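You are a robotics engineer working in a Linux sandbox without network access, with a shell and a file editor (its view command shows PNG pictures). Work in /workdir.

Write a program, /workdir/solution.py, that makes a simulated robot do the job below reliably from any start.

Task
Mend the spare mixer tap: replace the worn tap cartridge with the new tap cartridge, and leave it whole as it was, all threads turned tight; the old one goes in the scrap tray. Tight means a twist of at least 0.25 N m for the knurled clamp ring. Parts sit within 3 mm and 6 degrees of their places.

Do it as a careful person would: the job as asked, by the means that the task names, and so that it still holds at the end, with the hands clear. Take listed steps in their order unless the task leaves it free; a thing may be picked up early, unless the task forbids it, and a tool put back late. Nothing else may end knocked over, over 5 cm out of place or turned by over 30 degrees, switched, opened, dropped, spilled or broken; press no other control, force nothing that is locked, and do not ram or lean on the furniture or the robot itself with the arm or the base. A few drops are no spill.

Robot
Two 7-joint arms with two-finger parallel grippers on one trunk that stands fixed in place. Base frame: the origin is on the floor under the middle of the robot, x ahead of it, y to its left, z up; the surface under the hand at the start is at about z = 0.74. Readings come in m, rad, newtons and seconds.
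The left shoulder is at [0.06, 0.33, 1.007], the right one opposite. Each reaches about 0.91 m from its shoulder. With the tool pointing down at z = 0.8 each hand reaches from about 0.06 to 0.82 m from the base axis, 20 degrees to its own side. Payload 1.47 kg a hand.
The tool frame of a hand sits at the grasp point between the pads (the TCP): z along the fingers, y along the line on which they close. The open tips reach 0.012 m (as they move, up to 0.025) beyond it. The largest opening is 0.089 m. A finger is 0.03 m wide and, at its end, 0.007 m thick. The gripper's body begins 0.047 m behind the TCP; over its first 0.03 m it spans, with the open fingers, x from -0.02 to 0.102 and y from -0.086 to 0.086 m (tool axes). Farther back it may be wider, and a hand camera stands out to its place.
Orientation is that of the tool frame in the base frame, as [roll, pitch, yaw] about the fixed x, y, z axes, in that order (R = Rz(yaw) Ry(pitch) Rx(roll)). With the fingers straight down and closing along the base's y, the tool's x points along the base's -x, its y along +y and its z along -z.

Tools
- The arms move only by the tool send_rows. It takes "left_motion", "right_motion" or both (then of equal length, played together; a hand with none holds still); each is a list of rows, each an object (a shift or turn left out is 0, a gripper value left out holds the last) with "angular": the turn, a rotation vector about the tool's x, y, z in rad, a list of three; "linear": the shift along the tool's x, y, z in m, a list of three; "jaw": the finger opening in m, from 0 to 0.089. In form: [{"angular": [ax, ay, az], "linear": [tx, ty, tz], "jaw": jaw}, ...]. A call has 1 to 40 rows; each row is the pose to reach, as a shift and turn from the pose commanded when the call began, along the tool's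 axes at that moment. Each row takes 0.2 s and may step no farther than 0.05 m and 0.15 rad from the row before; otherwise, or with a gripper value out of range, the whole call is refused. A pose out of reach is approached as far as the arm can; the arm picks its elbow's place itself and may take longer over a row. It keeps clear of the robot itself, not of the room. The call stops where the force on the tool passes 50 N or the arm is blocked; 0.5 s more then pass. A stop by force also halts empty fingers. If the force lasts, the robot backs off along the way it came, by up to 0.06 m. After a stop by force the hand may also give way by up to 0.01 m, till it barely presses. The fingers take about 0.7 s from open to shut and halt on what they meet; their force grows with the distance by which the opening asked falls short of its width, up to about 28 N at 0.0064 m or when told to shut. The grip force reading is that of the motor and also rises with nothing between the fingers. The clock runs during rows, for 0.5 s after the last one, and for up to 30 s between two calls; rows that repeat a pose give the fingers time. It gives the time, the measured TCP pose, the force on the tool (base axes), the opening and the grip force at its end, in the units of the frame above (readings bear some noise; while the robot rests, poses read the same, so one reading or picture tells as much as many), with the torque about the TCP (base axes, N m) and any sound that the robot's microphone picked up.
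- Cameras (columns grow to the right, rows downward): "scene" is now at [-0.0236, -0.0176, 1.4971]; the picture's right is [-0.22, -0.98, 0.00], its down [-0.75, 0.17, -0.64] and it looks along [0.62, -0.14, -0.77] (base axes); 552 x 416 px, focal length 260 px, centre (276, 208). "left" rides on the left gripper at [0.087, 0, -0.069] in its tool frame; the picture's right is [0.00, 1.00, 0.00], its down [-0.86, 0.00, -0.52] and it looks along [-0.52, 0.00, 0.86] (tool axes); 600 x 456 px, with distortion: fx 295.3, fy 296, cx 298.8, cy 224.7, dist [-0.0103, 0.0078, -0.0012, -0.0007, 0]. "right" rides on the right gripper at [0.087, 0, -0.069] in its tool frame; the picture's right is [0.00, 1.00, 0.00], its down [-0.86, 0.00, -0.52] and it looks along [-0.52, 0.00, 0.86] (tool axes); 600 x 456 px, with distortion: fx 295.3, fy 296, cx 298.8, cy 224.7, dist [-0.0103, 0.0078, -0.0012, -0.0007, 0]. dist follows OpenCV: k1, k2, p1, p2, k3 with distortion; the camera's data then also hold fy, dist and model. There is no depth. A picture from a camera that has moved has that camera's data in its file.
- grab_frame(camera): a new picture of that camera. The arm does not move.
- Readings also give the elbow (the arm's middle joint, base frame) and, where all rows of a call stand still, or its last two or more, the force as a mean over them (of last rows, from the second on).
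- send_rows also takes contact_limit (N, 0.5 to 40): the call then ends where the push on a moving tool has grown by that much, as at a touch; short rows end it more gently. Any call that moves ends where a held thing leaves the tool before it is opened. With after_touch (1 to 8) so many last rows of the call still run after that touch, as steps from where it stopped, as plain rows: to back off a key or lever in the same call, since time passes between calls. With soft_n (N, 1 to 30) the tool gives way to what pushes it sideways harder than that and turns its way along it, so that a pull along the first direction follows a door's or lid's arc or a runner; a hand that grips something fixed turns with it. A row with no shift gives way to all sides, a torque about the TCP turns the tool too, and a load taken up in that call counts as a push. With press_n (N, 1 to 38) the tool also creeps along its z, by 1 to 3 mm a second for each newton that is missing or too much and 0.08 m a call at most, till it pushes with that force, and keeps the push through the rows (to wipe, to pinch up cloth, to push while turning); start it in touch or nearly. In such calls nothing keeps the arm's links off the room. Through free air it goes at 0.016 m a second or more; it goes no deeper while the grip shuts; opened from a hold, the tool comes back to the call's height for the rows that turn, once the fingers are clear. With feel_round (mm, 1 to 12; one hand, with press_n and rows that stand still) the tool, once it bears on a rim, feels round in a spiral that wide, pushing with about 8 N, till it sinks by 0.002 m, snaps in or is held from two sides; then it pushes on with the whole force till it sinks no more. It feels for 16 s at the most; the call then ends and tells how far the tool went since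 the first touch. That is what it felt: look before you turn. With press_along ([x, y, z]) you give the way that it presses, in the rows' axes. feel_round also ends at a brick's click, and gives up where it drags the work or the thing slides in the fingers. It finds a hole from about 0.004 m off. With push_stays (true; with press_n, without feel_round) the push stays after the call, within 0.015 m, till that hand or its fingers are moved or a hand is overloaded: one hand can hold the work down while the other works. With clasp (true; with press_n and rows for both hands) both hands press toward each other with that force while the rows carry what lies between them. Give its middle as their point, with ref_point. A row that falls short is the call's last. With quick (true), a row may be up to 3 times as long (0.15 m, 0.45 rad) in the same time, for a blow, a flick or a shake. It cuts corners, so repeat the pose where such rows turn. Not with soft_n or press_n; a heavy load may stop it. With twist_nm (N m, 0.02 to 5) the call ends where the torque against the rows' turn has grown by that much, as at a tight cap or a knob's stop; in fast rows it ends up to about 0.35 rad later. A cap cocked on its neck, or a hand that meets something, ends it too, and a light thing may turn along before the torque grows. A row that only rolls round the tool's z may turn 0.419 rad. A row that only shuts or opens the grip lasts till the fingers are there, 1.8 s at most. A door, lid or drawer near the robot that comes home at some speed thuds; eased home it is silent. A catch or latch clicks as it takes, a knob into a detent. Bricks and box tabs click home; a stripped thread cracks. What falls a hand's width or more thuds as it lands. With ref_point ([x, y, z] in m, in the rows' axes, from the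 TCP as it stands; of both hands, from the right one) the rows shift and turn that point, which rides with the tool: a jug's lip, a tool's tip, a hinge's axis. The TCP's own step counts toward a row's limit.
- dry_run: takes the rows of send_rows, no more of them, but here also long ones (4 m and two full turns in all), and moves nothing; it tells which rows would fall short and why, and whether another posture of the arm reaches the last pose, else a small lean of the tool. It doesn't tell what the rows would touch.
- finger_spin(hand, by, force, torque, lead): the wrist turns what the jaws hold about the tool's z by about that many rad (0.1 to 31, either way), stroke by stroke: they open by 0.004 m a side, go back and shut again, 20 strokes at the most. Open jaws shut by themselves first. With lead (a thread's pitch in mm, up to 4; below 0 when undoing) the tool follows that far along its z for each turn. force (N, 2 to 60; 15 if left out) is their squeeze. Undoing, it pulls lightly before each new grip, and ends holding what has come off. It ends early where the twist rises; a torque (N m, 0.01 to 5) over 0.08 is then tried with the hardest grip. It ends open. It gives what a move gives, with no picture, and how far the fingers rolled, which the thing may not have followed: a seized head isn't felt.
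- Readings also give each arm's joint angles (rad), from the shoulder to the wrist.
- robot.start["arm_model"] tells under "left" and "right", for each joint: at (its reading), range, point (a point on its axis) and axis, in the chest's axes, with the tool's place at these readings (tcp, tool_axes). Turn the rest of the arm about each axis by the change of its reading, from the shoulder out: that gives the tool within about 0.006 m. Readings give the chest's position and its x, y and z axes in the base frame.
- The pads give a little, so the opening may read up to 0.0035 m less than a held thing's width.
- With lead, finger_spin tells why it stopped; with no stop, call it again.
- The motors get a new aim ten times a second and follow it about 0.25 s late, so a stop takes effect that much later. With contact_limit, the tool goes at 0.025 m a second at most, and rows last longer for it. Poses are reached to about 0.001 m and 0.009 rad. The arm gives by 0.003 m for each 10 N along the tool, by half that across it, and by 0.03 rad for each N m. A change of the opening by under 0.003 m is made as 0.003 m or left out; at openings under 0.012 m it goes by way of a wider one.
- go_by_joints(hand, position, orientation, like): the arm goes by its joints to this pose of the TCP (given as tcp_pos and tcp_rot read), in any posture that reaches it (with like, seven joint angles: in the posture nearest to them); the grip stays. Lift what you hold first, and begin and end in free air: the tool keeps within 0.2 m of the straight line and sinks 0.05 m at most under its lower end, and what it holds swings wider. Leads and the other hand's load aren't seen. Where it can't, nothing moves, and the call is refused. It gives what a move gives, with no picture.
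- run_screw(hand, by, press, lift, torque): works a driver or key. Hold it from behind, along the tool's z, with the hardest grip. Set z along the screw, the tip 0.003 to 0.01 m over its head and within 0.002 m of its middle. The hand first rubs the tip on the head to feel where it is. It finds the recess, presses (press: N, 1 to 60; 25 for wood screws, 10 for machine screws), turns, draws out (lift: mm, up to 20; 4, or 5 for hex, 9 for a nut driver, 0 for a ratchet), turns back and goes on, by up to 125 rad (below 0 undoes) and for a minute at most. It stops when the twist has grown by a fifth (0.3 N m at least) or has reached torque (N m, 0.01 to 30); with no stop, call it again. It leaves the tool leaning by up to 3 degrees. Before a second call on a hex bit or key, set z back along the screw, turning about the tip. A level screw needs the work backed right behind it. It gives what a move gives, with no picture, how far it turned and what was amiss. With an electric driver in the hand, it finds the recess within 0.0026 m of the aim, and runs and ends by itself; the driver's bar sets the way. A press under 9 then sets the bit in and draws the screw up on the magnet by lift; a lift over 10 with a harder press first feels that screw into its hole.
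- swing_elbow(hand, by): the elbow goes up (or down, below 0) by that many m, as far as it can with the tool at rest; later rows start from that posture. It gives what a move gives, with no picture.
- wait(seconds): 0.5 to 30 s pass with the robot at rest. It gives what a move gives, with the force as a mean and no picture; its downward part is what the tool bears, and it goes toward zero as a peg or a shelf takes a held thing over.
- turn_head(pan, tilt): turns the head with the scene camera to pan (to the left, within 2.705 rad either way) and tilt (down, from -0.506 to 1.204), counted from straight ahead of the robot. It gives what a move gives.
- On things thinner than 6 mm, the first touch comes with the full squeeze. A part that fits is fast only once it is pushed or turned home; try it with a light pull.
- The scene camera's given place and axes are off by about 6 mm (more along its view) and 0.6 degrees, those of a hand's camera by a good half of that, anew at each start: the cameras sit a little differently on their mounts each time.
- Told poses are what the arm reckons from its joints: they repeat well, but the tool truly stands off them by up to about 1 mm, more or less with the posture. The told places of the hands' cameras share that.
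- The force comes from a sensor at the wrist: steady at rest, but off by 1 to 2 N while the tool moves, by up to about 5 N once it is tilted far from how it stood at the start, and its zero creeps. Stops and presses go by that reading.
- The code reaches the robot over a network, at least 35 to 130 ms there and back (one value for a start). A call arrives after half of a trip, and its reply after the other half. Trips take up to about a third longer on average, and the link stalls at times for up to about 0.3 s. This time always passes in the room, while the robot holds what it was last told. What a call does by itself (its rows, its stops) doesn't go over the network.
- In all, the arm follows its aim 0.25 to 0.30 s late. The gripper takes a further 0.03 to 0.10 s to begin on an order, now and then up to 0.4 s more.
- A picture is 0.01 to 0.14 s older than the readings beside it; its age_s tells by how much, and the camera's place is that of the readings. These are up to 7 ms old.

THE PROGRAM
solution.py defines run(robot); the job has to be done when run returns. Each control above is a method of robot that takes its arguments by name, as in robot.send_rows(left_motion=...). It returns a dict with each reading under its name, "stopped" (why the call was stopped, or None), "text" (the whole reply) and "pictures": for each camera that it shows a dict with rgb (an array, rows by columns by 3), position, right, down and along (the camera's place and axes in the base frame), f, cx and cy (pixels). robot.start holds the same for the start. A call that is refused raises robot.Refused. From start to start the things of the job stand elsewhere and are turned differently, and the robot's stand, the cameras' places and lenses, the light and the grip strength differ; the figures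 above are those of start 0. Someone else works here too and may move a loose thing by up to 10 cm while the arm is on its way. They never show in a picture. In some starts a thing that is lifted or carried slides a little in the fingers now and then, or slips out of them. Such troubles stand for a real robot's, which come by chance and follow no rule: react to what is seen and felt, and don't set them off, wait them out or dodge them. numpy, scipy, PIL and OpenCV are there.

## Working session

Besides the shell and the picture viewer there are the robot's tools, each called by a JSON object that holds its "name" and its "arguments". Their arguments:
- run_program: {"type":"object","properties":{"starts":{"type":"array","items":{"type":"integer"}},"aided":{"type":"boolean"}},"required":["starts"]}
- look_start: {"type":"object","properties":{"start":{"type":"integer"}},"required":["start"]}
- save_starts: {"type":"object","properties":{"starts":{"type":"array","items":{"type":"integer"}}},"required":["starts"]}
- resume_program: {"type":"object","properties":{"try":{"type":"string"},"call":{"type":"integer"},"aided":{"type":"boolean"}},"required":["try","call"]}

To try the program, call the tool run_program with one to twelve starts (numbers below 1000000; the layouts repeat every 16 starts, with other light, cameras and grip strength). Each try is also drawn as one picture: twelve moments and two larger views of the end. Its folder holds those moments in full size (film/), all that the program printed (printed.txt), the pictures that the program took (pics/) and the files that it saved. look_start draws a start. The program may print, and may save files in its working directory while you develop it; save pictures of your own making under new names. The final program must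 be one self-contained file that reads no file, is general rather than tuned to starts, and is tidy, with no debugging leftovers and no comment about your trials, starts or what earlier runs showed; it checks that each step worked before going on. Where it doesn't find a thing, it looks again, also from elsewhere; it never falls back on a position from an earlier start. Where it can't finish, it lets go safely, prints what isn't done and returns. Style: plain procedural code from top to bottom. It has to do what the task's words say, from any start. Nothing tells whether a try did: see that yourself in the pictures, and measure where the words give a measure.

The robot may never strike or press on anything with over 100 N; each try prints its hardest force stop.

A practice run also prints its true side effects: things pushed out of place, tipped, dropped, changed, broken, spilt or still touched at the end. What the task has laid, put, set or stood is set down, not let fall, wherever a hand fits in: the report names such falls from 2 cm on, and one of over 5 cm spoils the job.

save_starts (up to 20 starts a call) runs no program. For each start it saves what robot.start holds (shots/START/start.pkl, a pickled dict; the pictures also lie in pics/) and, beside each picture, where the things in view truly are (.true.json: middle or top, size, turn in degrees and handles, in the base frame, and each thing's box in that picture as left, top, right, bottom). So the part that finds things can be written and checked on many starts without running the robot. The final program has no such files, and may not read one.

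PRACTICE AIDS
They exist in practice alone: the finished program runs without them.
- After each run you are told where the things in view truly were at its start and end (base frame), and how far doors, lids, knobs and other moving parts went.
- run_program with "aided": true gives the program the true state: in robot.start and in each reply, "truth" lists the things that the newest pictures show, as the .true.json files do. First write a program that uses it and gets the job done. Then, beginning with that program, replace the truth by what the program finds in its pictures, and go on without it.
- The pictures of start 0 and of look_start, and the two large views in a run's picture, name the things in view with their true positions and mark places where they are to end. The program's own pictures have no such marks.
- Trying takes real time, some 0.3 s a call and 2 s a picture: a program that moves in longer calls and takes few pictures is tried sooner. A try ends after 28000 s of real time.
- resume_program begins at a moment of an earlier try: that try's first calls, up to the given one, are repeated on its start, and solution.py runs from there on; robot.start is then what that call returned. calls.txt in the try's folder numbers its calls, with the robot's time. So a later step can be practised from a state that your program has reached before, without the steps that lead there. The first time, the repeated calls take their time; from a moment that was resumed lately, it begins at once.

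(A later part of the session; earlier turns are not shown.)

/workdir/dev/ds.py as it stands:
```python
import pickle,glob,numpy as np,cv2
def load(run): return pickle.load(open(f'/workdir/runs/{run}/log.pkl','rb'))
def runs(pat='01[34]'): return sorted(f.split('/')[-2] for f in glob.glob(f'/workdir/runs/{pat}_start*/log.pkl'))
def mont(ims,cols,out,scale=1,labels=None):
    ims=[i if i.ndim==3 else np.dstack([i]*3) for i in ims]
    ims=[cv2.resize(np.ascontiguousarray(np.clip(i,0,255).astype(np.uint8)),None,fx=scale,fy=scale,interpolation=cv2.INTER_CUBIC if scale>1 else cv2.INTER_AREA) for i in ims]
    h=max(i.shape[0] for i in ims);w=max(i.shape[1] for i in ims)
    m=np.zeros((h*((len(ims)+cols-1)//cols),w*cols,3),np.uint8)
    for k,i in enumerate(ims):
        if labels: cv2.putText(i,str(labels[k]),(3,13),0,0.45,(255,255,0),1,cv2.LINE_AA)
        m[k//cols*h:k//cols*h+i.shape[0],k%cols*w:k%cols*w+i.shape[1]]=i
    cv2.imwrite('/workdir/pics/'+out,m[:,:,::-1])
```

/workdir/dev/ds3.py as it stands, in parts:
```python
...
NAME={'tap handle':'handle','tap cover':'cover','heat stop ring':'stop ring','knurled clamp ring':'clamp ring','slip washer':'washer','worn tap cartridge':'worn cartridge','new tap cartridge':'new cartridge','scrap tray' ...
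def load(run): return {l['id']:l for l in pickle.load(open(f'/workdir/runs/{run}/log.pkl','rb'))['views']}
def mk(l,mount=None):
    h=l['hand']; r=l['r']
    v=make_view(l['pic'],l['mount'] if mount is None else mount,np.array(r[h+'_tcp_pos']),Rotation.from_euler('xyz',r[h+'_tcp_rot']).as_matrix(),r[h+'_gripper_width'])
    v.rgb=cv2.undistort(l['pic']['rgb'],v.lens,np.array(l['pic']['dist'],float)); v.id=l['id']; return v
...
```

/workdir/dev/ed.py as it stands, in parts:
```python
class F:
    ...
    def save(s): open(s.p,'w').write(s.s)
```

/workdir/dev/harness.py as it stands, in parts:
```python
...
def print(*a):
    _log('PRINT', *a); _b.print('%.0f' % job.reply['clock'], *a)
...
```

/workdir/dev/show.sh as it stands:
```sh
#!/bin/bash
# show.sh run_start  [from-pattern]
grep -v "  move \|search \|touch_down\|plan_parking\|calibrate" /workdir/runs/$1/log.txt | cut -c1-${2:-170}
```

```bash
cd /workdir/dev; ./show.sh 019_start4 200 | tail -150
```

```text
698 #249   inspect cover [543.6 230.7 764.2 273 90] -> None  (4.3s)
710 #255   inspect cover [505.4 222.2 764.2 453 90] -> None  (4.8s)
723 #261   inspect cover [591.3 127.1 764.2 505 90] -> None  (4.1s)
738 #267   inspect cover [263.0 -379.4 740.0 270 0] -> [261.5 -376.8 778.5 270 180]  (5.1s)
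738 #267  locate cover -> None [261.5 -376.8 778.5 270 180]ERR [1.5 -0.8 38.5 -48 180] (132.4s)
738 #267 take_off cover -> None  (132.4s)
750 #270 locate cover -> None [261.8 -375.2 778.5 270 180]ERR [1.8 0.8 38.5 -48 180] 
750 #270 plan_grasp cover [601.4 -80.3 835.0 270 0] -> (right, (0.0000, 0, 0, False), hand over)  
759 #274 PRINT fetch cover: it is no longer where it was
763 #277 locate cover -> None [262.0 -375.0 778.5 270 180]ERR [2.0 1.0 38.5 -48 180] 
763 #277 plan_grasp cover [601.4 -80.3 835.0 270 0] -> (right, (5.7596, 0, 0, False), hand over)  
774 #281 recheck cover -> None v79 [261.8 -375.7 778.5 270 180]ERR [1.8 0.3 38.5 -48 180] 
782 #285 lift cover [261.8 -375.7 778.5 270 180] -> None offset [0.4 0.1 6.3] 
824 #298 hand_over -> None  
876 #318  inspect cover [487.1 81.9 740.0 270 0] -> [487.2 81.9 740.0 270 0]  (6.0s)
876 #318 locate cover -> None [487.2 81.9 740.0 270 0]ERR [2.2 -1.1 0.0 77 0] (11.7s)
876 #318 plan_grasp cover [601.4 -80.3 835.0 270 0] -> (right, (0.0000, 0, 0, False), place)  
890 #322 recheck cover -> None v85 [486.7 81.8 740.0 270 0]ERR [1.7 -1.2 0.0 77 0] 
899 #327 lift cover [488.2 81.8 740.0 270 0] -> None offset [-0.1  1.4 35.9] 
921 #337 locate cover -> None [427.2 -139.2 740.0 270 0]ERR [2.2 0.8 0.0 77 0] 
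921 #337 RESULT cover ok [425.0 -140.0 740.0 -167 0]
931 #342  feel_top stop ring -> 0.0000  
940 #346  lift stop ring [601.4 -80.3 863.0 270 0] 15 -> None offset [-0.3  0.6 25.7] 
961 #356  locate stop ring -> None [487.2 70.5 740.0 270 0]ERR [2.2 0.5 0.0 0 0] 
961 #356 take_off stop ring -> None  
961 #356 RESULT stop ring ok [485.0 70.0 740.0 -90 0]
971 #361  feel_top clamp ring -> 0.0000  
978 #365    >> fingers rolled: -0.995
1083 #391  unscrew -> False  
1087 #392  lift clamp ring [601.4 -80.3 854.6 270 0] 15 -> None offset [ 0.5  0.1 27.8] 
1093 #395 DROP clamp ring
1094 #396 PRINT take off clamp ring: it slipped out of the fingers
1106 #403  feel_top clamp ring -> -0.0099  
1122 #412   inspect clamp ring [467.1 -169.7 740.0 270 0] -> [467.4 -169.8 740.0 270 0]  (5.4s)
1122 #412  locate clamp ring -> None [467.4 -169.8 740.0 270 0]ERR [1.4 -0.8 0.0 44 0] (9.4s)
1122 #412 take_off clamp ring -> None  (9.4s)
1133 #415 locate clamp ring -> None [467.5 -169.5 740.0 270 0]ERR [1.5 -0.5 0.0 44 0] 
1133 #415 plan_grasp clamp ring [601.4 -80.3 839.0 270 0] -> (right, (1.0472, 0, -0.0120, False), place)  
1145 #419 recheck clamp ring -> None v94 [467.5 -169.9 740.0 270 0]ERR [1.5 -0.9 0.0 44 0] 
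1154 #424 lift clamp ring [467.5 -169.3 740.0 270 0] -> None offset [-11.4   0.5  27.9] 
1177 #434 locate clamp ring -> None [365.5 -79.2 740.0 270 0]ERR [1.5 -0.2 0.0 44 0] 
1177 #434 RESULT clamp ring ok [364.0 -79.0 740.0 -134 0]
1189 #439  feel_top washer -> 0.0000  
1198 #443  lift washer [601.4 -80.3 855.0 270 0] 15 -> None offset [ 0.4  0.3 25.6] 
1200 #445    >> heard: thud
1205 #446 DROP washer
1206 #447 PRINT take off washer: it slipped out of the fingers
1220 #454  feel_top washer -> -0.0050  
1232 #463   inspect washer [470.7 -184.7 740.0 270 0] -> [470.4 -185.0 740.0 270 0]  (3.3s)
1232 #463  locate washer -> None [470.4 -185.0 740.0 270 0]ERR [1.4 -1.0 0.0 -4 0] (3.9s)
1232 #463 take_off washer -> None  (4.0s)
1241 #466 locate washer -> None [470.3 -184.8 740.0 270 0]ERR [1.3 -0.8 0.0 -4 0] 
1241 #466 plan_grasp washer [601.4 -80.3 855.0 270 0] -> (right, (1.0472, 0, -0.0120, False), place)  
1252 #470 recheck washer -> None v102 [469.9 -184.3 740.0 270 0]ERR [0.9 -0.3 0.0 -4 0] 
1256 #472 PRINT fetch washer: something was in the way
1262 #475 locate washer -> None [470.6 -184.8 740.0 270 0]ERR [1.6 -0.8 0.0 -4 0] 
1262 #475 plan_grasp washer [601.4 -80.3 855.0 270 0] -> (right, (5.2360, 0, 0.0120, False), place)  
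1273 #479 recheck washer -> None v104 [469.9 -185.5 740.0 270 0]ERR [0.9 -1.5 0.0 -4 0] 
1277 #481 PRINT fetch washer: something was in the way
1282 #484 locate washer -> None [470.6 -184.8 740.0 270 0]ERR [1.6 -0.8 0.0 -4 0] 
1282 #484 plan_grasp washer [601.4 -80.3 855.0 270 0] -> (right, (1.0472, 0, -0.0120, False), place)  
1294 #488 recheck washer -> None v106 [469.6 -184.4 740.0 270 0]ERR [0.6 -0.4 0.0 -4 0] 
1298 #490 PRINT fetch washer: something was in the way
1303 #493 locate washer -> None [470.6 -185.0 740.0 270 0]ERR [1.6 -1.0 0.0 -4 0] 
1303 #493 plan_grasp washer [601.4 -80.3 855.0 270 0] -> (right, (1.0472, 0, 0, False), place)  
1314 #497 recheck washer -> None v108 [469.8 -184.4 740.0 270 0]ERR [0.8 -0.4 0.0 -4 0] 
1318 #499 PRINT fetch washer: something was in the way
1324 #502 locate washer -> None [470.5 -184.7 740.0 270 0]ERR [1.5 -0.7 0.0 -4 0] 
1324 #502 plan_grasp washer [601.4 -80.3 855.0 270 0] -> (left, (1.5708, 0.3500, 0, False), park)  
1340 #507 recheck washer -> None v110 [470.5 -184.7 740.0 270 0]ERR [1.5 -0.7 0.0 -4 0] 
1345 #511    >> stopped in row 10 (left hand): the held thing left the tool; the commanded pose is now the measured one
1348 #511 PRINT fetch washer: it slipped out of the fingers
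1368 #522  inspect washer [463.5 -190.2 740.0 270 0] -> [463.9 -190.7 740.0 270 0]  (3.4s)
1368 #522 locate washer -> None [463.9 -190.7 740.0 270 0]ERR [1.9 -0.7 0.0 -68 0] (4.0s)
1368 #522 plan_grasp washer [601.4 -80.3 855.0 270 0] -> (right, (1.0472, 0, -0.0120, False), place)  
1387 #527 recheck washer -> None v115 [463.0 -189.7 740.0 270 0]ERR [1.0 0.3 0.0 -68 0] 
1391 #529 PRINT fetch washer: something was in the way
1391 #529 RESULT washer FAILED fetch washer
1404 #535  feel_top worn cartridge -> 0.0000  
1412 #539  lift worn cartridge [601.4 -80.3 819.0 180 0] 15 -> None offset [ 0.1 -0.  84.7] 
1412 #541    >> heard: thud, thud
1416 #542 DROP worn cartridge
1417 #543 PRINT take off worn cartridge: it slipped out of the fingers
1427 #550  feel_top worn cartridge -> -0.0102  
1442 #559   inspect worn cartridge [537.8 -74.9 752.6 333 90] -> [538.0 -75.3 752.6 333 90]  (17.9s)
1442 #559  locate worn cartridge -> None [538.0 -75.3 752.6 333 90]ERR [19.0 31.7 15.6 -180 90] (22.2s)
1442 #559 take_off worn cartridge -> None  (22.2s)
1466 #562  locate worn cartridge -> None [537.3 -74.9 752.6 333 90]ERR [18.3 32.1 15.6 -180 90] (4.5s)
1482 #570   inspect tray [478.1 -10.4 740.0 290 0] -> [477.8 -12.4 740.0 290 0]  (2.3s)
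1482 #570  locate tray -> None [477.8 -12.4 740.0 290 0]ERR [0.8 -1.4 0.0 1 0] (4.1s)
1490 #573  locate worn cartridge -> None [537.5 -74.6 752.6 333 90]ERR [18.5 32.4 15.6 -180 90] (3.0s)
1490 #573  plan_grasp worn cartridge [477.8 -12.4 744.0 290 0] -> (left, (1.5708, 0, 0, False), hand over)  
1509 #578  recheck worn cartridge -> None v126 [537.5 -74.6 752.6 333 90]ERR [18.5 32.4 15.6 -180 90] 
1512 #580 PRINT throw out: something was in the way
1524 #584  locate worn cartridge -> None [537.7 -74.7 752.6 333 90]ERR [18.7 32.3 15.6 180 90] (2.7s)
1528 #586  locate tray -> None [477.6 -9.3 740.0 290 0]ERR [0.6 1.7 0.0 1 0] 
1530 #588  locate worn cartridge -> None [537.9 -74.8 752.6 333 90]ERR [18.9 32.2 15.6 180 90] (3.0s)
1530 #588  plan_grasp worn cartridge [477.6 -9.3 744.0 290 0] -> (left, (1.5708, -0.3500, 0, False), park)  
1549 #593  recheck worn cartridge -> None v130 [537.9 -74.8 752.6 333 90]ERR [18.9 32.2 15.6 180 90] 
1553 #595 PRINT throw out: something was in the way
1565 #599  locate worn cartridge -> None [537.4 -74.6 752.6 333 90]ERR [18.4 32.4 15.6 -180 90] (2.8s)
1569 #601  locate tray -> None [478.8 -12.1 740.0 290 0]ERR [1.8 -1.1 0.0 1 0] 
1571 #603  locate worn cartridge -> None [537.7 -74.7 752.6 333 90]ERR [18.7 32.3 15.6 -180 90] (2.7s)
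1571 #603  plan_grasp worn cartridge [478.8 -12.1 744.0 290 0] -> (right, (-1.5708, 0.3500, 0, False), park)  
1584 #607  recheck worn cartridge -> None v134 [538.0 -75.7 752.6 333 90]ERR [19.0 31.3 15.6 180 90] 
1587 #609 PRINT throw out: something was in the way
1592 #612  locate worn cartridge -> None [537.5 -74.6 752.6 333 90]ERR [18.5 32.4 15.6 -180 90] (2.6s)
1596 #614  locate tray -> None [478.0 -9.4 740.0 290 0]ERR [1.0 1.6 0.0 1 0] 
1598 #616  locate worn cartridge -> None [537.4 -74.7 752.6 333 90]ERR [18.4 32.3 15.6 -180 90] (2.7s)
1598 #616  plan_grasp worn cartridge [478.0 -9.4 744.0 290 0] -> (left, (1.5708, 0, 0, False), hand over)  
1617 #621  recheck worn cartridge -> None v138 [537.4 -74.7 752.6 333 90]ERR [18.4 32.3 15.6 -180 90] 
1620 #623 PRINT throw out: something was in the way
1632 #627  locate worn cartridge -> None [537.5 -74.8 752.6 333 90]ERR [18.5 32.2 15.6 180 90] (3.0s)
1636 #629  locate tray -> None [477.9 -9.4 740.0 290 0]ERR [0.9 1.6 0.0 1 0] 
1639 #631  locate worn cartridge -> None [537.5 -74.6 752.6 333 90]ERR [18.5 32.4 15.6 180 90] (2.9s)
1639 #631  plan_grasp worn cartridge [477.9 -9.4 744.0 290 0] -> (left, (1.5708, -0.3500, 0, False), park)  
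1658 #636  recheck worn cartridge -> None v142 [537.5 -74.6 752.6 333 90]ERR [18.5 32.4 15.6 180 90] 
1662 #638 PRINT throw out: something was in the way
1674 #642  locate worn cartridge -> None [537.4 -74.7 752.6 333 90]ERR [18.4 32.3 15.6 180 90] (3.1s)
1679 #644  locate tray -> None [478.0 -9.1 740.0 290 0]ERR [1.0 1.9 0.0 1 0] 
1682 #646  locate worn cartridge -> None [537.8 -74.5 752.6 333 90]ERR [18.8 32.5 15.6 180 90] (2.8s)
1682 #646  plan_grasp worn cartridge [478.0 -9.1 744.0 290 0] -> (right, (-1.5708, 0.3500, 0, False), park)  
1694 #650  recheck worn cartridge -> None v146 [537.6 -75.1 752.6 334 90]ERR [18.6 31.9 15.6 -179 90] 
1698 #652 PRINT throw out: something was in the way
1698 #652 RESULT worn cartridge FAILED throw out
1712 #661   key_side (v148, v149, v150) [374.7 22.0 740.0 319 0] -> [374.7 22.0 740.0 217 0]  
1712 #661  inspect new cartridge [374.3 22.4 740.0 314 0] -> [374.7 22.0 740.0 217 0]  (5.0s)
1712 #661 locate new cartridge -> None [374.7 22.0 740.0 217 0]ERR [1.6 -0.2 0.0 -9 0] (5.9s)
1712 #661 plan_grasp new cartridge [601.4 -80.3 819.0 180 0] -> (right, (1.5708, 0, 0, False), place)  
1730 #665 recheck new cartridge -> None v151 [374.2 22.1 740.0 222 0]ERR [1.1 -0.0 0.0 -4 0] 
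1738 #670 lift new cartridge [374.4 22.4 740.0 -138 0] -> None offset [ 0.1  0.6 84.6] 
1741 #672    >> heard: thud
1746 #673 DROP new cartridge
1747 #674 PRINT fetch new cartridge: it slipped out of the fingers
1769 #687  inspect new cartridge [501.2 -107.5 752.6 604 90] -> [502.1 -107.3 752.6 602 90]  (8.8s)
1769 #687 locate new cartridge -> None [502.1 -107.3 752.6 602 90]ERR [34.1 -18.3 17.6 179 90] (11.2s)
1769 #687 plan_grasp new cartridge [601.4 -80.3 819.0 180 0] -> (right, (1.5708, 0, 0, False), hand over)  
1788 #691 recheck new cartridge -> None v158 [501.4 -107.7 752.6 601 90]ERR [33.4 -18.7 17.6 178 90] 
1796 #695 lift new cartridge [501.4 -107.7 752.6 -119 90] -> None offset [-18.9   0.6  14.8] 
1827 #707 hand_over -> None  
1865 #723   key_side (v160, v161, v162) [546.7 98.3 740.0 309 0] -> [546.8 98.3 740.0 309 0]  
1865 #723  inspect new cartridge [546.2 99.1 740.0 307 0] -> [546.8 98.3 740.0 309 0]  (4.5s)
1865 #723 locate new cartridge -> None [546.8 98.3 740.0 309 0]ERR [1.8 -0.9 0.0 -1 0] (5.4s)
1865 #723 plan_grasp new cartridge [601.4 -80.3 819.0 180 0] -> (right, (0.0000, 0, 0, False), place)  
1882 #727 recheck new cartridge -> None v163 [546.1 98.7 740.0 310 0]ERR [1.2 -0.5 0.0 0 0] 
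1890 #732 lift new cartridge [546.6 98.4 740.0 -50 0] -> None offset [-1.4  0.7 85.6] 
1917 #747   key_side (v166, v167, v168) [544.3 99.7 740.0 306 0] -> [544.3 99.7 740.0 303 0]  
1917 #747  inspect new cartridge [544.2 100.3 740.0 296 0] -> [544.3 99.7 740.0 303 0]  (4.5s)
1917 #747 locate new cartridge -> None [544.3 99.7 740.0 303 0]ERR [1.3 -0.5 0.0 -7 0] (5.4s)
1917 #747 RESULT new cartridge ok [543.0 100.2 740.0 -50 0]
```

```bash
cd /workdir/dev; grep -n "" /workdir/runs/019_start4/log.txt | awk -F'[: ]' '$2>=1241 && $2<=1262' | cut -c1-220; echo ....; grep -n "" /workdir/runs/019_start4/log.txt | awk -F'[: ]' '$2>=1490 && $2<=1590' | grep -v search | cut -c1-220; cat > t19.py <<'E'
from ds3 import *
import sys
run=sys.argv[1]; L=load(run); ims=[]
for i in map(int,sys.argv[2:]):
    v=mk(L[i]); im=(255*(v.rgb/255.)**0.8).astype(np.uint8); cv2.putText(im,str(i),(10,30),0,1,(255,255,0),2); ims.append(im)
    print(i,[(NAME.get(t['name'],t['name']),np.round(t['centre'],3).tolist(),t.get('tilt')) for t in L[i]['truth']])
while len(ims)%2: ims.append(0*ims[0])
from PIL import Image
Image.fromarray(np.vstack([np.hstack(ims[k:k+2]) for k in range(0,len(ims),2)])).save('/workdir/pics/a.png')
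E
OMP_NUM_THREADS=1 python3 t19.py 019_start4 101 102 125 126
```

```text
796:1241 #465         move [470.4 -185.0 970.0 -90 0]   off [0.8 -0.2 -0.3 -0 -0] F [-0.3, -0.2, -0.1] w 0.0208
797:1241 #466       search washer v101 [(0.78, '[470.3 -184.8 740.0 270 0]')] []
798:1241 #466       search washer v101 [(0.54, '[470.1 -183.6 752.0 540 55]')] []
799:1241 #466 locate washer -> None [470.3 -184.8 740.0 270 0]ERR [1.3 -0.8 0.0 -4 0] 
800:1241 #466 plan_grasp washer [601.4 -80.3 855.0 270 0] -> (right, (1.0472, 0, -0.0120, False), place)  
801:1245 #467         move [459.9 -178.8 970.0 330 0]   off [-0.2 0.2 0.0 0 0] F [-0.2, 0.2, -0.2] w 0.0429
802:1252 #469         move [459.9 -178.8 815.7 330 0] 6  off [-0.1 0.1 -0.3 -0 0] F [0.0, 0.4, -0.3] w 0.0429
803:1252 #470       search washer v102 [(0.58, '[469.9 -184.2 740.0 270 0]')] []
804:1252 #470 recheck washer -> None v102 [469.9 -184.3 740.0 270 0]ERR [0.9 -0.3 0.0 -4 0] 
805:1254 #471         move [459.5 -178.3 800.7 330 0] 6  off [0.2 -0.4 -0.2 0 0] F [0.2, 0.4, -0.4] w 0.0429
806:1256 #472         move [459.5 -178.3 765.7 330 0] 4 touch off [0.3 -0.1 11.7 0 0] F [0.1, 0.2, 0.3] w 0.0429
807:1256 #472 PRINT fetch washer: something was in the way
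808:1259 #473         move [459.8 -178.4 970.0 -30 0]   off [-0.6 -0.5 0.5 0 -0] F [-0.1, 0.3, -0.4] w 0.0429
809:1262 #474         move [469.9 -184.3 970.0 -90 0]   off [-0.0 0.5 -0.5 -0 0] F [-0.1, 0.0, -0.2] w 0.0429
810:1262 #475       search washer v103 [(0.77, '[470.6 -184.8 740.0 270 0]')] []
811:1262 #475       search washer v103 [(0.54, '[470.0 -183.5 752.0 531 55]')] []
812:1262 #475 locate washer -> None [470.6 -184.8 740.0 270 0]ERR [1.6 -0.8 0.0 -4 0] 
813:1262 #475 plan_grasp washer [601.4 -80.3 855.0 270 0] -> (right, (5.2360, 0, 0.0120, False), place)  
....
959:1490 #572         move [537.3 -74.9 970.0 -90 0]   off [0.2 -0.8 0.3 -0 0] F [-0.1, 0.1, -0.6] w 0.0
964:1490 #573  locate worn cartridge -> None [537.5 -74.6 752.6 333 90]ERR [18.5 32.4 15.6 -180 90] (3.0s)
965:1490 #573  plan_grasp worn cartridge [477.8 -12.4 744.0 290 0] -> (left, (1.5708, 0, 0, False), hand over)  
966:1497 #574         move [250.0 -360.0 1080.0 -17 0]   off [0.8 -0.6 -0.7 0 -0] F [-0.1, 0.0, -0.1] w 0.0
967:1502 #575         move [528.8 -91.7 970.0 423 0]   off [0.6 -0.1 -1.6 -0 -0] F [0.4, 0.3, 0.0] w 0.044
968:1509 #577         move [528.8 -91.7 817.4 423 0] 6  off [0.4 0.6 -0.0 -0 -0] F [0.6, 0.6, 0.4] w 0.044
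970:1509 #578  recheck worn cartridge -> None v126 [537.5 -74.6 752.6 333 90]ERR [18.5 32.4 15.6 -180 90] 
971:1511 #579         move [528.8 -91.7 802.4 423 0] 6  off [-0.1 0.0 0.5 -0 -0] F [0.7, 0.4, 0.7] w 0.044
972:1512 #580         move [528.8 -91.7 767.4 423 0] 4 touch off [-0.4 -0.4 22.2 -0 -0] F [-0.3, 0.1, 1.4] w 0.044
973:1512 #580 PRINT throw out: something was in the way
974:1516 #581         move [528.4 -92.1 970.0 63 -0]   off [1.1 0.3 -1.1 0 0] F [0.5, 0.6, 0.0] w 0.044
975:1520 #582         move [250.0 360.0 1080.0 17 0]   off [-2.4 -1.7 0.8 0 0] F [0.7, 0.4, 0.5] w 0.044
976:1524 #583         move [537.5 -74.6 970.0 -90 0]   off [0.1 0.3 -0.2 -0 -0] F [0.4, 0.4, -0.2] w 0.0
981:1524 #584  locate worn cartridge -> None [537.7 -74.7 752.6 333 90]ERR [18.7 32.3 15.6 180 90] (2.7s)
982:1528 #585         move [477.8 -12.4 970.0 -90 0]   off [0.0 -1.3 0.2 0 0] F [-0.1, 0.1, 0.2] w 0.0
984:1528 #586  locate tray -> None [477.6 -9.3 740.0 290 0]ERR [0.6 1.7 0.0 1 0] 
985:1530 #587         move [537.7 -74.7 970.0 -90 0]   off [0.1 1.5 0.9 0 0] F [-0.2, 0.3, 0.2] w 0.0
990:1530 #588  locate worn cartridge -> None [537.9 -74.8 752.6 333 90]ERR [18.9 32.2 15.6 180 90] (3.0s)
991:1530 #588  plan_grasp worn cartridge [477.6 -9.3 744.0 290 0] -> (left, (1.5708, -0.3500, 0, False), park)  
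992:1536 #589         move [250.0 -360.0 1080.0 -17 0]   off [-1.1 0.0 -0.7 -0 -0] F [0.1, 0.5, -0.2] w 0.0
993:1541 #590         move [529.4 -91.3 970.0 423 -20]   off [-1.7 -1.8 1.1 -0 0] F [0.4, 0.6, 0.8] w 0.044
994:1549 #592         move [529.4 -91.3 821.0 423 -20] 6  off [-0.0 0.1 0.2 0 -0] F [0.6, 0.8, 0.7] w 0.044
996:1549 #593  recheck worn cartridge -> None v130 [537.9 -74.8 752.6 333 90]ERR [18.9 32.2 15.6 180 90] 
997:1550 #594         move [529.4 -91.3 806.0 423 -20] 6  off [0.3 0.0 -0.3 0 -0] F [0.6, 0.6, 0.5] w 0.044
998:1553 #595         move [529.4 -91.3 771.0 423 -20] 4 touch off [0.6 -0.5 15.0 0 0] F [-0.9, 0.8, 1.2] w 0.0435
999:1553 #595 PRINT throw out: something was in the way
1000:1556 #596         move [530.0 -91.8 970.0 63 -20]   off [-0.8 0.1 0.0 -0 -0] F [0.5, 0.8, 0.4] w 0.044
1001:1560 #597         move [250.0 360.0 1080.0 17 0]   off [2.1 0.9 3.0 -0 -0] F [0.5, 1.0, 0.4] w 0.044
1002:1565 #598         move [537.9 -74.8 970.0 -90 0]   off [0.2 -1.2 0.1 0 -0] F [0.4, -0.1, -0.1] w 0.0
1007:1565 #599  locate worn cartridge -> None [537.4 -74.6 752.6 333 90]ERR [18.4 32.4 15.6 -180 90] (2.8s)
1008:1569 #600         move [477.6 -9.3 970.0 -90 0]   off [-0.6 0.3 0.3 -0 0] F [0.1, 0.1, 0.2] w 0.0
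1010:1569 #601  locate tray -> None [478.8 -12.1 740.0 290 0]ERR [1.8 -1.1 0.0 1 0] 
1011:1571 #602         move [537.4 -74.6 970.0 -90 0]   off [0.3 1.0 0.0 0 0] F [0.1, -0.1, -0.1] w 0.0
1016:1571 #603  locate worn cartridge -> None [537.7 -74.7 752.6 333 90]ERR [18.7 32.3 15.6 -180 90] (2.7s)
1017:1571 #603  plan_grasp worn cartridge [478.8 -12.1 744.0 290 0] -> (right, (-1.5708, 0.3500, 0, False), park)  
1018:1576 #604         move [529.3 -91.2 970.0 243 20]   off [0.4 0.0 -1.0 0 -0] F [0.3, 0.6, 0.1] w 0.044
1019:1584 #606         move [529.3 -91.2 821.0 243 20] 6  off [0.3 -0.1 0.2 0 0] F [-0.1, 0.1, 0.0] w 0.044
1021:1584 #607  recheck worn cartridge -> None v134 [538.0 -75.7 752.6 333 90]ERR [19.0 31.3 15.6 180 90] 
1022:1585 #608         move [529.6 -92.2 806.0 243 20] 6  off [-0.5 0.5 0.1 0 0] F [0.0, 0.2, -0.3] w 0.044
1023:1587 #609         move [529.6 -92.2 771.0 243 20] 4 touch off [-0.2 0.2 15.5 -0 -0] F [-0.8, 0.2, 0.5] w 0.044
1024:1587 #609 PRINT throw out: something was in the way
1025:1590 #610         move [529.4 -92.0 970.0 -117 20]   off [0.9 -1.1 -0.2 -0 -0] F [0.4, 0.3, -0.2] w 0.044Traceback (most recent call last):
  File "/workdir/dev/t19.py", line 6, in <module>
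    print(i,[(NAME.get(t['name'],t['name']),np.round(t['centre'],3).tolist(),t.get('tilt')) for t in L[i]['truth']])
                                                     ~^^^^^^^^^^
KeyError: 'centre'
```

View /workdir/pics/a.png

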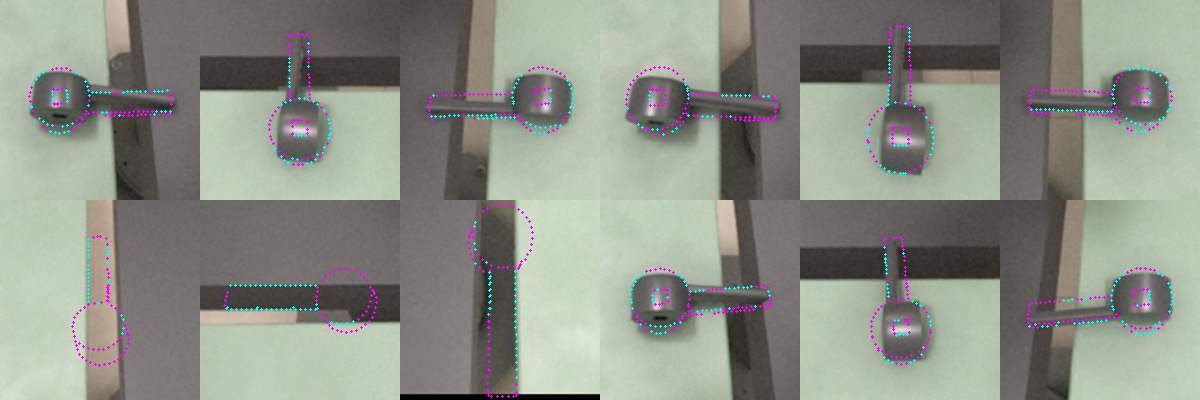

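```bash
cd /workdir/dev; sed -i "s/np.round(t\['centre'\],3).tolist()/np.round(t.get('centre',[0]),3).tolist()/" t19.py; OMP_NUM_THREADS=1 python3 t19.py 019_start4 101 102 125 126
```

```text
101 [('new cartridge', [0.372, 0.021, 0.777], 0), ('washer', [0.469, -0.184, 0.742], 0), ('handle', [0.488, -0.217, 0.753], 0), ('clamp ring', [0.364, -0.079, 0.752], 0), ('cover', [0.396, -0.137, 0.759], 0), ('worn cartridge', [0.599, -0.08, 0.856], 0), ('tap scrap', [0], None), ('tray', [0.478, -0.012, 0.751], 0), ('tap leaflet', [0.795, -0.135, 0.873], 0), ('swivel spout', [0.472, 0.31, 0.815], 0), ('housing seal', [0.495, 0.375, 0.758], 0), ('sediment cartridge', [0.565, 0.165, 0.78], 0), ('valve knob', [0.48, 0.165, 0.751], 0), ('long post', [0.635, -0.528, 0.801], 0), ('housing seal', [0.495, 0.46, 0.758], 0), ('carbon cartridge', [0.52, 0.235, 0.78], 0)]
102 [('new cartridge', [0.372, 0.021, 0.777], 0), ('washer', [0.469, -0.184, 0.742], 0), ('handle', [0.488, -0.217, 0.753], 0), ('cover', [0.396, -0.137, 0.759], 0), ('tap scrap', [0], None), ('tray', [0.478, -0.012, 0.751], 0), ('tap leaflet', [0.795, -0.135, 0.873], 0), ('valve knob', [0.48, 0.165, 0.751], 0), ('swivel spout', [0.472, 0.31, 0.815], 0), ('sediment cartridge', [0.565, 0.165, 0.78], 0), ('long post', [0.635, -0.528, 0.801], 0), ('housing seal', [0.495, 0.375, 0.758], 0), ('housing seal', [0.495, 0.46, 0.758], 0), ('carbon cartridge', [0.52, 0.235, 0.78], 0), ('seal board', [0.495, 0.46, 0.752], 0), ('plate tier', [0.49, -0.608, 0.761], 0)]
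125 [('new cartridge', [0.372, 0.021, 0.777], 0), ('washer', [0.462, -0.19, 0.742], 0), ('handle', [0.502, -0.215, 0.753], 0), ('clamp ring', [0.364, -0.079, 0.752], 0), ('cover', [0.396, -0.137, 0.759], 0), ('worn cartridge', [0.519, -0.107, 0.755], 90), ('tap scrap', [0], None), ('tray', [0.477, -0.011, 0.751], 0), ('tap leaflet', [0.795, -0.135, 0.873], 0), ('sediment cartridge', [0.565, 0.165, 0.78], 0), ('valve knob', [0.48, 0.165, 0.751], 0), ('swivel spout', [0.472, 0.31, 0.815], 0), ('carbon cartridge', [0.52, 0.235, 0.78], 0), ('mineral cartridge', [0.61, 0.235, 0.78], 0), ('housing seal', [0.495, 0.375, 0.758], 0), ('housing seal', [0.495, 0.46, 0.758], 0)]
126 [('new cartridge', [0.372, 0.021, 0.777], 0), ('washer', [0.462, -0.19, 0.742], 0), ('stop ring', [0.485, 0.07, 0.743], 0), ('handle', [0.502, -0.215, 0.753], 0), ('clamp ring', [0.364, -0.079, 0.752], 0), ('cover', [0.396, -0.137, 0.759], 0), ('worn cartridge', [0.519, -0.107, 0.755], 90), ('tap scrap', [0], None), ('tray', [0.477, -0.011, 0.751], 0), ('tap leaflet', [0.795, -0.135, 0.873], 0), ('sediment cartridge', [0.565, 0.165, 0.78], 0), ('valve knob', [0.48, 0.165, 0.751], 0), ('carbon cartridge', [0.52, 0.235, 0.78], 0), ('mineral cartridge', [0.61, 0.235, 0.78], 0), ('swivel spout', [0.472, 0.31, 0.815], 0), ('long post', [0.635, -0.528, 0.801], 0)]
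```

View /workdir/pics/a.png

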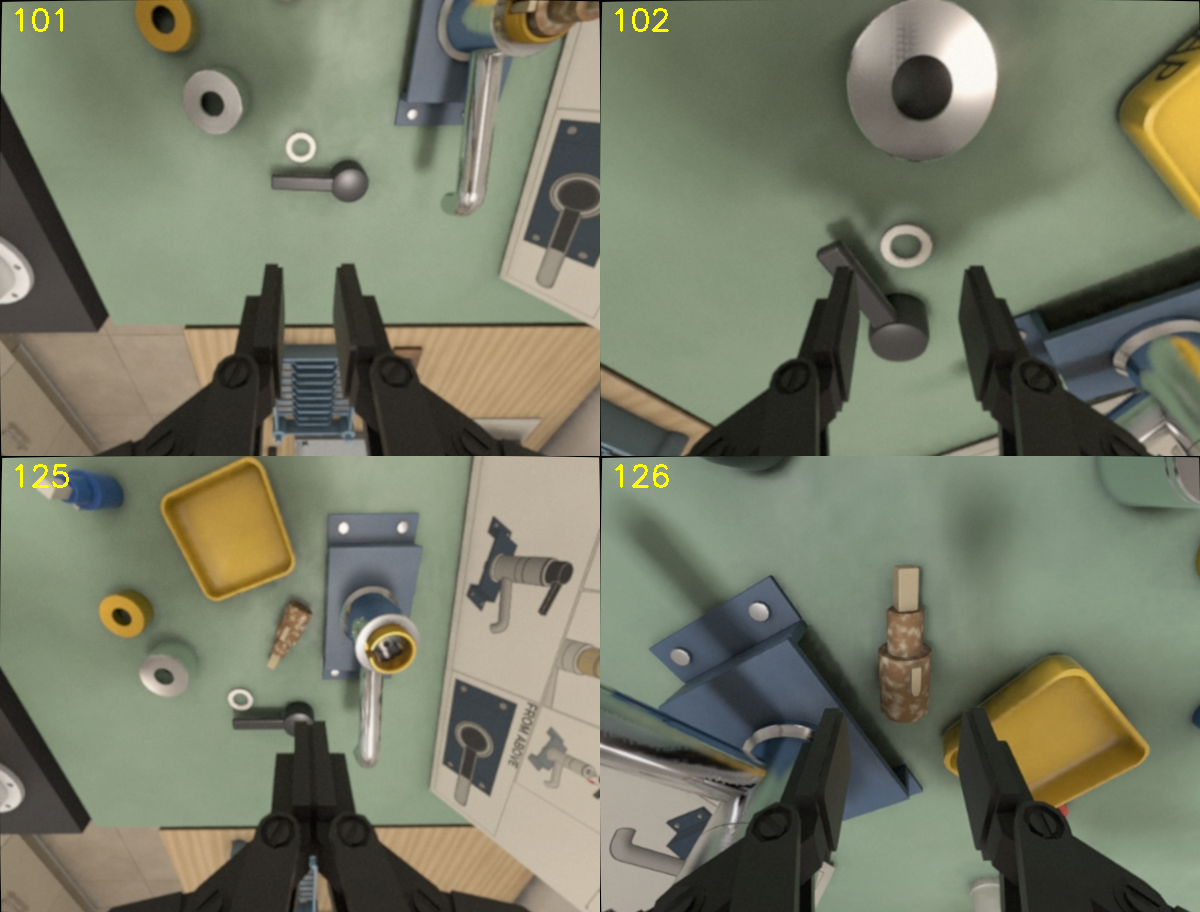

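```bash
cd /workdir/dev; ./show.sh 019_start8 150 | grep -n "" | sed -n '/DROP washer/,$p' | head -75
```

```text
74:879 #346 DROP washer
75:880 #347 PRINT take off washer: it slipped out of the fingers
76:893 #354  feel_top washer -> -0.0051  
77:904 #363   inspect washer [439.9 -232.2 740.0 270 0] -> [440.4 -232.8 740.0 270 0]  (2.3s)
78:904 #363  locate washer -> None [440.4 -232.8 740.0 270 0]ERR [0.4 -1.8 0.0 43 180] (2.8s)
79:904 #363 take_off washer -> None  (2.8s)
80:913 #366 locate washer -> None [440.0 -232.4 740.0 270 0]ERR [0.0 -1.4 0.0 43 180] 
81:913 #366 plan_grasp washer [600.4 -81.3 855.0 270 0] -> (right, (0.0000, 0, 0, False), place)  
82:923 #370 recheck washer -> None v62 [440.5 -232.1 740.0 270 0]ERR [0.5 -1.1 0.0 43 180] 
83:932 #375 lift washer [440.3 -232.6 740.0 270 0] -> None offset [-0.6  0.1 25.7] 
84:953 #385 locate washer -> None [530.0 -321.2 740.0 270 0] 
85:953 #385 RESULT washer ok None
86:962 #390  feel_top worn cartridge -> 0.0000  
87:970 #394  lift worn cartridge [600.4 -81.3 819.0 180 0] 15 -> None offset [ 0.1 -0.2 84.7] 
88:971 #396    >> heard: thud
89:975 #397 DROP worn cartridge
90:976 #398 PRINT take off worn cartridge: it slipped out of the fingers
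91:986 #405  feel_top worn cartridge -> -0.0104  
92:1001 #414   inspect worn cartridge [547.9 -46.0 775.3 580 90] -> [550.0 -49.6 752.6 580 90]  (15.2s)
93:1001 #414  locate worn cartridge -> None [550.0 -49.6 752.6 580 90]ERR [25.0 -29.6 12.6 179 90] (19.4s)
94:1001 #414 take_off worn cartridge -> None  (19.4s)
95:1023 #417  locate worn cartridge -> None [550.5 -48.3 752.6 581 90]ERR [25.5 -28.3 12.6 -180 90] (2.8s)
96:1027 #419  locate tray -> None [463.5 -68.8 740.0 306 0] 
97:1029 #421  locate worn cartridge -> None [550.3 -47.9 752.6 581 90]ERR [25.3 -27.9 12.6 -180 90] (2.6s)
98:1029 #421  plan_grasp worn cartridge [463.5 -68.8 744.0 306 0] -> (right, (1.5708, 0, 0, False), hand over)  
99:1041 #425  recheck worn cartridge -> None v72 [550.9 -48.9 752.6 582 90] 
100:1044 #427 PRINT throw out: something was in the way
101:1050 #430  locate worn cartridge -> None [550.5 -48.4 752.6 582 90] (2.9s)
102:1054 #432  locate tray -> None [465.0 -70.4 740.0 306 0] 
103:1056 #434  locate worn cartridge -> None [550.6 -48.3 752.6 582 90] (3.2s)
104:1056 #434  plan_grasp worn cartridge [465.0 -70.4 744.0 306 0] -> (right, (1.5708, -0.3500, 0, False), park)  
105:1068 #438  recheck worn cartridge -> None v76 [550.8 -49.1 752.6 582 90] 
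106:1072 #440 PRINT throw out: something was in the way
107:1076 #443  locate worn cartridge -> None [550.5 -48.4 752.6 581 90] (2.8s)
108:1081 #445  locate tray -> None [463.7 -69.1 740.0 306 0] 
109:1082 #447  locate worn cartridge -> None [550.4 -48.3 752.6 581 90] (2.9s)
110:1082 #447  plan_grasp worn cartridge [463.7 -69.1 744.0 306 0] -> (left, (-1.5708, 0.3500, 0, False), park)  
111:1101 #452  recheck worn cartridge -> None v80 [550.4 -48.3 752.6 581 90] 
112:1104 #454 PRINT throw out: something was in the way
113:1115 #458  locate worn cartridge -> None [549.7 -48.7 752.6 581 90] (2.3s)
114:1119 #460  locate tray -> None [463.7 -68.6 740.0 306 0] 
115:1121 #462  locate worn cartridge -> None [549.5 -48.9 752.6 581 90] (2.5s)
116:1121 #462  plan_grasp worn cartridge [463.7 -68.6 744.0 306 0] -> (right, (1.5708, 0, 0, False), hand over)  
117:1132 #466  recheck worn cartridge -> None v84 [550.4 -49.0 752.6 582 90] 
118:1136 #468 PRINT throw out: something was in the way
119:1141 #471  locate worn cartridge -> None [550.0 -48.9 752.6 581 90] (2.5s)
120:1146 #473  locate tray -> None [464.9 -70.4 740.0 306 0] 
121:1148 #475  locate worn cartridge -> None [550.7 -48.4 752.6 582 90] (2.7s)
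122:1148 #475  plan_grasp worn cartridge [464.9 -70.4 744.0 306 0] -> (right, (1.5708, -0.3500, 0, False), park)  
123:1161 #479  recheck worn cartridge -> None v88 [550.9 -48.9 752.6 582 90] 
124:1165 #481 PRINT throw out: something was in the way
125:1170 #484  locate worn cartridge -> None [549.6 -48.7 752.6 581 90] (2.5s)
126:1174 #486  locate tray -> None [467.5 -73.7 740.0 306 0] 
127:1176 #488  locate worn cartridge -> None [550.0 -48.4 752.6 581 90] (2.7s)
128:1176 #488  plan_grasp worn cartridge [467.5 -73.7 744.0 306 0] -> (right, (1.5708, 0.3500, 0, False), park)  
129:1188 #492  recheck worn cartridge -> None v92 [550.5 -48.3 752.6 582 90]ERR [25.5 -28.3 12.6 -179 90] 
130:1191 #494 PRINT throw out: something was in the way
131:1191 #494 RESULT worn cartridge FAILED throw out
132:1205 #503   key_side (v94, v95, v96) [404.1 33.4 740.0 353 0] -> [404.2 33.5 740.0 177 0]  
133:1205 #503  inspect new cartridge [404.1 34.3 740.0 266 0] -> [404.2 33.5 740.0 177 0]  (4.4s)
134:1205 #503 locate new cartridge -> None [404.2 33.5 740.0 177 0]ERR [0.6 -1.1 0.0 10 0] (5.2s)
135:1205 #503 plan_grasp new cartridge [600.4 -81.3 819.0 180 0] -> (right, (1.5708, 0, 0, False), place)  
136:1220 #507 recheck new cartridge -> None v97 [404.0 33.8 740.0 174 0]ERR [0.4 -0.8 0.0 7 0] 
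137:1228 #512 lift new cartridge [403.7 33.2 740.0 -186 0] -> None offset [-0.6 -0.2 85. ] 
138:1230 #514    >> heard: thud
139:1234 #515 DROP new cartridge
140:1235 #516 PRINT fetch new cartridge: it slipped out of the fingers
141:1246 #526  inspect new cartridge [350.2 -35.4 752.6 377 90] -> [350.4 -36.4 752.6 378 90]  (5.0s)
142:1246 #526 locate new cartridge -> None [350.4 -36.4 752.6 378 90]ERR [-8.6 34.6 20.6 1 90] (5.9s)
143:1246 #526 plan_grasp new cartridge [600.4 -81.3 819.0 180 0] -> (left, (1.5708, 0, 0, False), hand over)  
144:1271 #532 recheck new cartridge -> None v103 [350.4 -36.4 752.6 378 90]ERR [-8.6 34.6 20.6 1 90] 
145:1279 #536 lift new cartridge [350.4 -36.4 752.6 18 90] -> None offset [-19.8  -0.1  14.2] 
146:1310 #548 hand_over -> None  
147:1340 #563   key_side (v105, v106, v107) [425.7 22.4 740.0 312 0] -> [425.7 22.4 740.0 217 0]  
148:1340 #563  inspect new cartridge [425.6 23.0 740.0 315 0] -> [425.7 22.4 740.0 217 0]  (4.6s)
```

```bash
cd /workdir/dev; grep -v search /workdir/runs/019_start0/log.txt | awk '($1>=295 && $1<=313) || ($1>=495 && $1<=560)' | cut -c1-170; echo; grep -v search /workdir/runs/019_start10/log.txt | awk '($1>=1270 && $1<=1290)' | cut -c1-170; ./show.sh 019_start10 150 | sed -n '/DROP handle/,/RESULT handle/p'
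```

```text
296 #133         move [622.6 107.2 812.1 467 0] 6  off [0.4 0.2 -0.4 -0 0] F [0.0, 0.2, 0.2] w 0.0668
298 #134         move [622.6 107.2 777.1 467 0] 4  off [-0.2 -0.3 0.5 -0 0] F [-0.1, 0.3, 0.6] w 0.0668
303 #136         move [622.4 106.9 812.5 107 0] 10  off [-0.1 0.5 -0.4 0 0] F [0.2, 0.1, 0.0] w 0.0488
303 #136 lift cover [623.1 105.6 764.2 197 90] -> None offset [ 1.5 -0.3 13.3] 
306 #137         move [622.3 107.4 1000.0 107 0]   off [-0.9 -1.1 -0.4 0 0] F [0.0, 0.2, -0.5] w 0.0488
306 #138    >> heard: thud | stopped in row 23 (left hand): the held thing left the tool; the commanded pose is now the measured one
312 #138 PRINT fetch cover: it slipped out of the fingers
497 #203         move [400.0 25.1 1000.4 -90 -0]   off [0.1 -0.3 0.5 -0 -0] F [-0.2, 0.0, -0.3] w 0.0484
500 #204         move [400.0 25.1 1000.4 -90 -90]   off [-0.8 -0.4 -0.6 -0 0] F [-0.5, 0.0, 0.4] w 0.0484
509 #206         move [400.0 -205.4 1000.0 90 0]   off [0.8 0.5 -0.3 -0 -0] F [-0.4, 0.3, 0.2] w 0.0668
512 #207         move [400.0 -75.4 1000.0 90 -90]   off [-0.6 -0.4 0.6 0 0] F [0.3, -0.5, -0.4] w 0.0668
515 #208         move [400.0 -25.4 1000.0 90 -90] 6  off [-0.8 -0.1 -0.2 0 0] F [-0.4, -0.7, -0.1] w 0.0668
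519 #211         move [399.9 95.2 999.7 270 -90]   off [-0.3 0.4 0.9 0 -0] F [-0.6, 0.5, 0.9] w 0.0628
527 #213         move [250.0 360.0 1080.0 17 0]   off [0.5 0.2 0.3 -0 0] F [0.0, -0.1, 0.1] w 0.0628
531 #214         move [400.0 0.0 1000.0 90 0]   off [0.0 0.3 0.7 -0 0] F [-0.2, 0.0, -0.3] w 0.0484
531 #214 hand_over -> None  
531 #214 plan_parking cover [400.0 0.0 1000.0 90 0] [400.0 0.0 955.4 270 0] -> [545.0 46.2 740.0 270 0]  
531 #215    >> heard: thud | stopped in row 6 (right hand): the held thing left the tool; the commanded pose is now the measured one
533 #215 PRINT fetch cover: it slipped out of the fingers
534 #216         move [545.1 46.5 970.0 -270 0]   off [-0.5 -0.2 0.2 0 -0] F [0.0, -0.3, -0.3] w 0.0
541 #218         move [545.1 46.5 970.0 -90 0]   off [0.3 -0.2 1.2 -0 -0] F [-0.2, 0.1, -0.3] w 0.0
543 #220         move [553.9 28.3 970.0 -90 0]   off [-0.1 -0.1 -0.8 0 0] F [0.5, -0.6, -0.3] w 0.0
546 #222         move [553.9 28.3 970.0 -180 0]   off [-0.4 -0.2 -0.3 -0 -0] F [-0.2, -0.3, -0.1] w 0.0
549 #224         move [553.9 28.3 970.0 -270 0]   off [0.5 0.8 0.4 0 -0] F [-0.1, -0.2, -0.7] w 0.0
549 #225  inspect cover [553.9 28.3 740.0 270 0] -> [554.1 27.8 740.0 270 0]  (10.1s)
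549 #225 locate cover -> None [554.1 27.8 740.0 270 0]ERR [0.1 0.8 0.0 179 0] (11.2s)
549 #225 plan_grasp cover [650.3 -28.8 835.0 270 0] -> (right, (5.7596, 0, 0, False), place)  

1272 #507         move [600.8 -79.0 929.3 -90 0] 4  off [0.5 -0.3 0.0 -0 0] F [-0.4, -0.6, 0.5] w 0.0
1274 #508         move [600.8 -79.0 907.3 -90 0] 3 touch off [-0.1 0.3 10.2 -0 -0] F [-0.7, -0.4, 0.9] w 0.0
1274 #508   touch_down [600.8 -79.0 917.3 -90 0] -> 0.0002  
1275 #509         move [600.7 -78.7 945.0 -90 -0]   off [0.0 -0.6 0.7 0 0] F [-0.4, -0.6, 0.5] w 0.0
1275 #509  feel_top worn cartridge -> 0.0003  
1279 #511         move [600.8 -79.0 903.8 -90 0] 5  off [0.1 0.6 -0.8 -0 -0] F [-0.5, -0.5, 0.5] w 0.0227
1283 #513         move [600.8 -78.3 938.0 -90 -0] 15  off [0.0 -0.3 0.4 0 0] F [-0.4, -0.5, 0.0] w 0.0092
1283 #513  lift worn cartridge [600.8 -79.0 819.0 180 0] 15 -> None offset [-0.7 -0.  84. ] 
1284 #514         move [600.8 -78.6 952.0 -90 0]   off [-0.5 -0.1 -0.5 0 -0] F [-0.5, -0.4, -0.1] w 0.0092
1284 #515    >> heard: thud
1288 #516 DROP worn cartridge
1289 #517 PRINT take off worn cartridge: it slipped out of the fingers
100 #46 DROP handle
101 #47 PRINT take off handle: it slipped out of the fingers
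110 #54  feel_top handle -> -0.0107  
134 #63   inspect handle [447.5 -181.9 764.5 360 180] -> [448.8 -181.7 764.5 360 180]  (13.6s)
134 #63  locate handle -> None [448.8 -181.7 764.5 360 180]ERR [-28.2 1.3 24.5 0 180] (27.0s)
134 #63 take_off handle -> None  (27.0s)
170 #69 locate handle -> None [448.3 -181.9 764.5 360 180]ERR [-28.7 1.1 24.5 0 180] (11.7s)
170 #69 plan_grasp handle [600.8 -78.8 874.0 270 0] -> (left, (0, 0, 0, True), park)  
194 #75 recheck handle -> None v21 [448.3 -181.9 764.5 360 180]ERR [-28.7 1.1 24.5 0 180] 
200 #78 PRINT fetch handle: the jaws closed to 16 mm
228 #86 locate handle -> None [447.7 -181.2 764.5 361 180]ERR [-29.3 0.8 24.5 1 180] (11.9s)
228 #86 plan_grasp handle [600.8 -78.8 874.0 270 0] -> (left, (0, -0.3500, 0, True), park)  
250 #92 recheck handle -> None v24 [447.7 -181.2 764.5 361 180]ERR [-29.3 0.8 24.5 1 180] 
256 #95 PRINT fetch handle: the jaws closed to 16 mm
283 #103 locate handle -> None [447.6 -180.0 764.5 361 180]ERR [-29.4 -0.0 24.5 0 180] (11.6s)
283 #103 plan_grasp handle [600.8 -78.8 874.0 270 0] -> (right, (3.1416, 0.3500, 0, True), park)  
296 #107 recheck handle -> None v27 [448.5 -180.5 764.5 362 180]ERR [-28.5 -0.5 24.5 1 180] 
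301 #110 PRINT fetch handle: the jaws closed to 16 mm
325 #117 locate handle -> None [447.3 -179.9 764.5 361 180]ERR [-29.7 -0.9 24.5 -2 180] (12.4s)
325 #117 plan_grasp handle [600.8 -78.8 874.0 270 0] -> (left, (0, -0.3500, 0, False), park)  
348 #123 recheck handle -> None v30 [447.3 -179.9 764.5 361 180]ERR [-29.7 -0.9 24.5 -2 180] 
356 #127 lift handle [447.3 -179.9 764.5 361 180] -> None offset [ 8.2  1.3 19.8] 
410 #147  inspect handle [440.4 -78.3 764.5 361 180] -> [441.0 -78.2 764.5 363 180]  (11.3s)
410 #147 locate handle -> None [441.0 -78.2 764.5 363 180]ERR [-29.0 -1.2 24.5 -0 180] (23.2s)
410 #147 plan_grasp handle [600.8 -78.8 874.0 270 0] -> (left, (0, 0, 0, False), hand over)  
436 #152 recheck handle -> None v36 [441.0 -78.2 764.5 363 180]ERR [-29.0 -1.2 24.5 -0 180] 
445 #156 lift handle [441.0 -78.2 764.5 363 180] -> None offset [-0.8  0.  14.2] 
491 #170 hand_over -> None  
524 #186  inspect handle [479.0 -77.7 740.0 450 0] -> [479.5 -78.1 740.0 450 0]  (11.8s)
524 #186 locate handle -> None [479.5 -78.1 740.0 450 0]ERR [1.5 0.9 0.0 -0 0] (14.0s)
524 #186 plan_grasp handle [600.8 -78.8 874.0 270 0] -> (right, (3.1416, 0, 0, False), place)  
550 #191 recheck handle -> None v41 [479.0 -75.5 740.0 450 0]ERR [1.0 3.5 0.0 0 0] 
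558 #196 lift handle [479.9 -74.8 740.0 451 0] -> None offset [ 1.2  0.5 30. ] 
579 #206 locate handle -> None [501.8 -126.2 740.0 450 0]ERR [1.3 1.8 0.0 -1 0] (2.5s)
579 #206 RESULT handle ok [500.5 -128.0 740.0 91 0]
```

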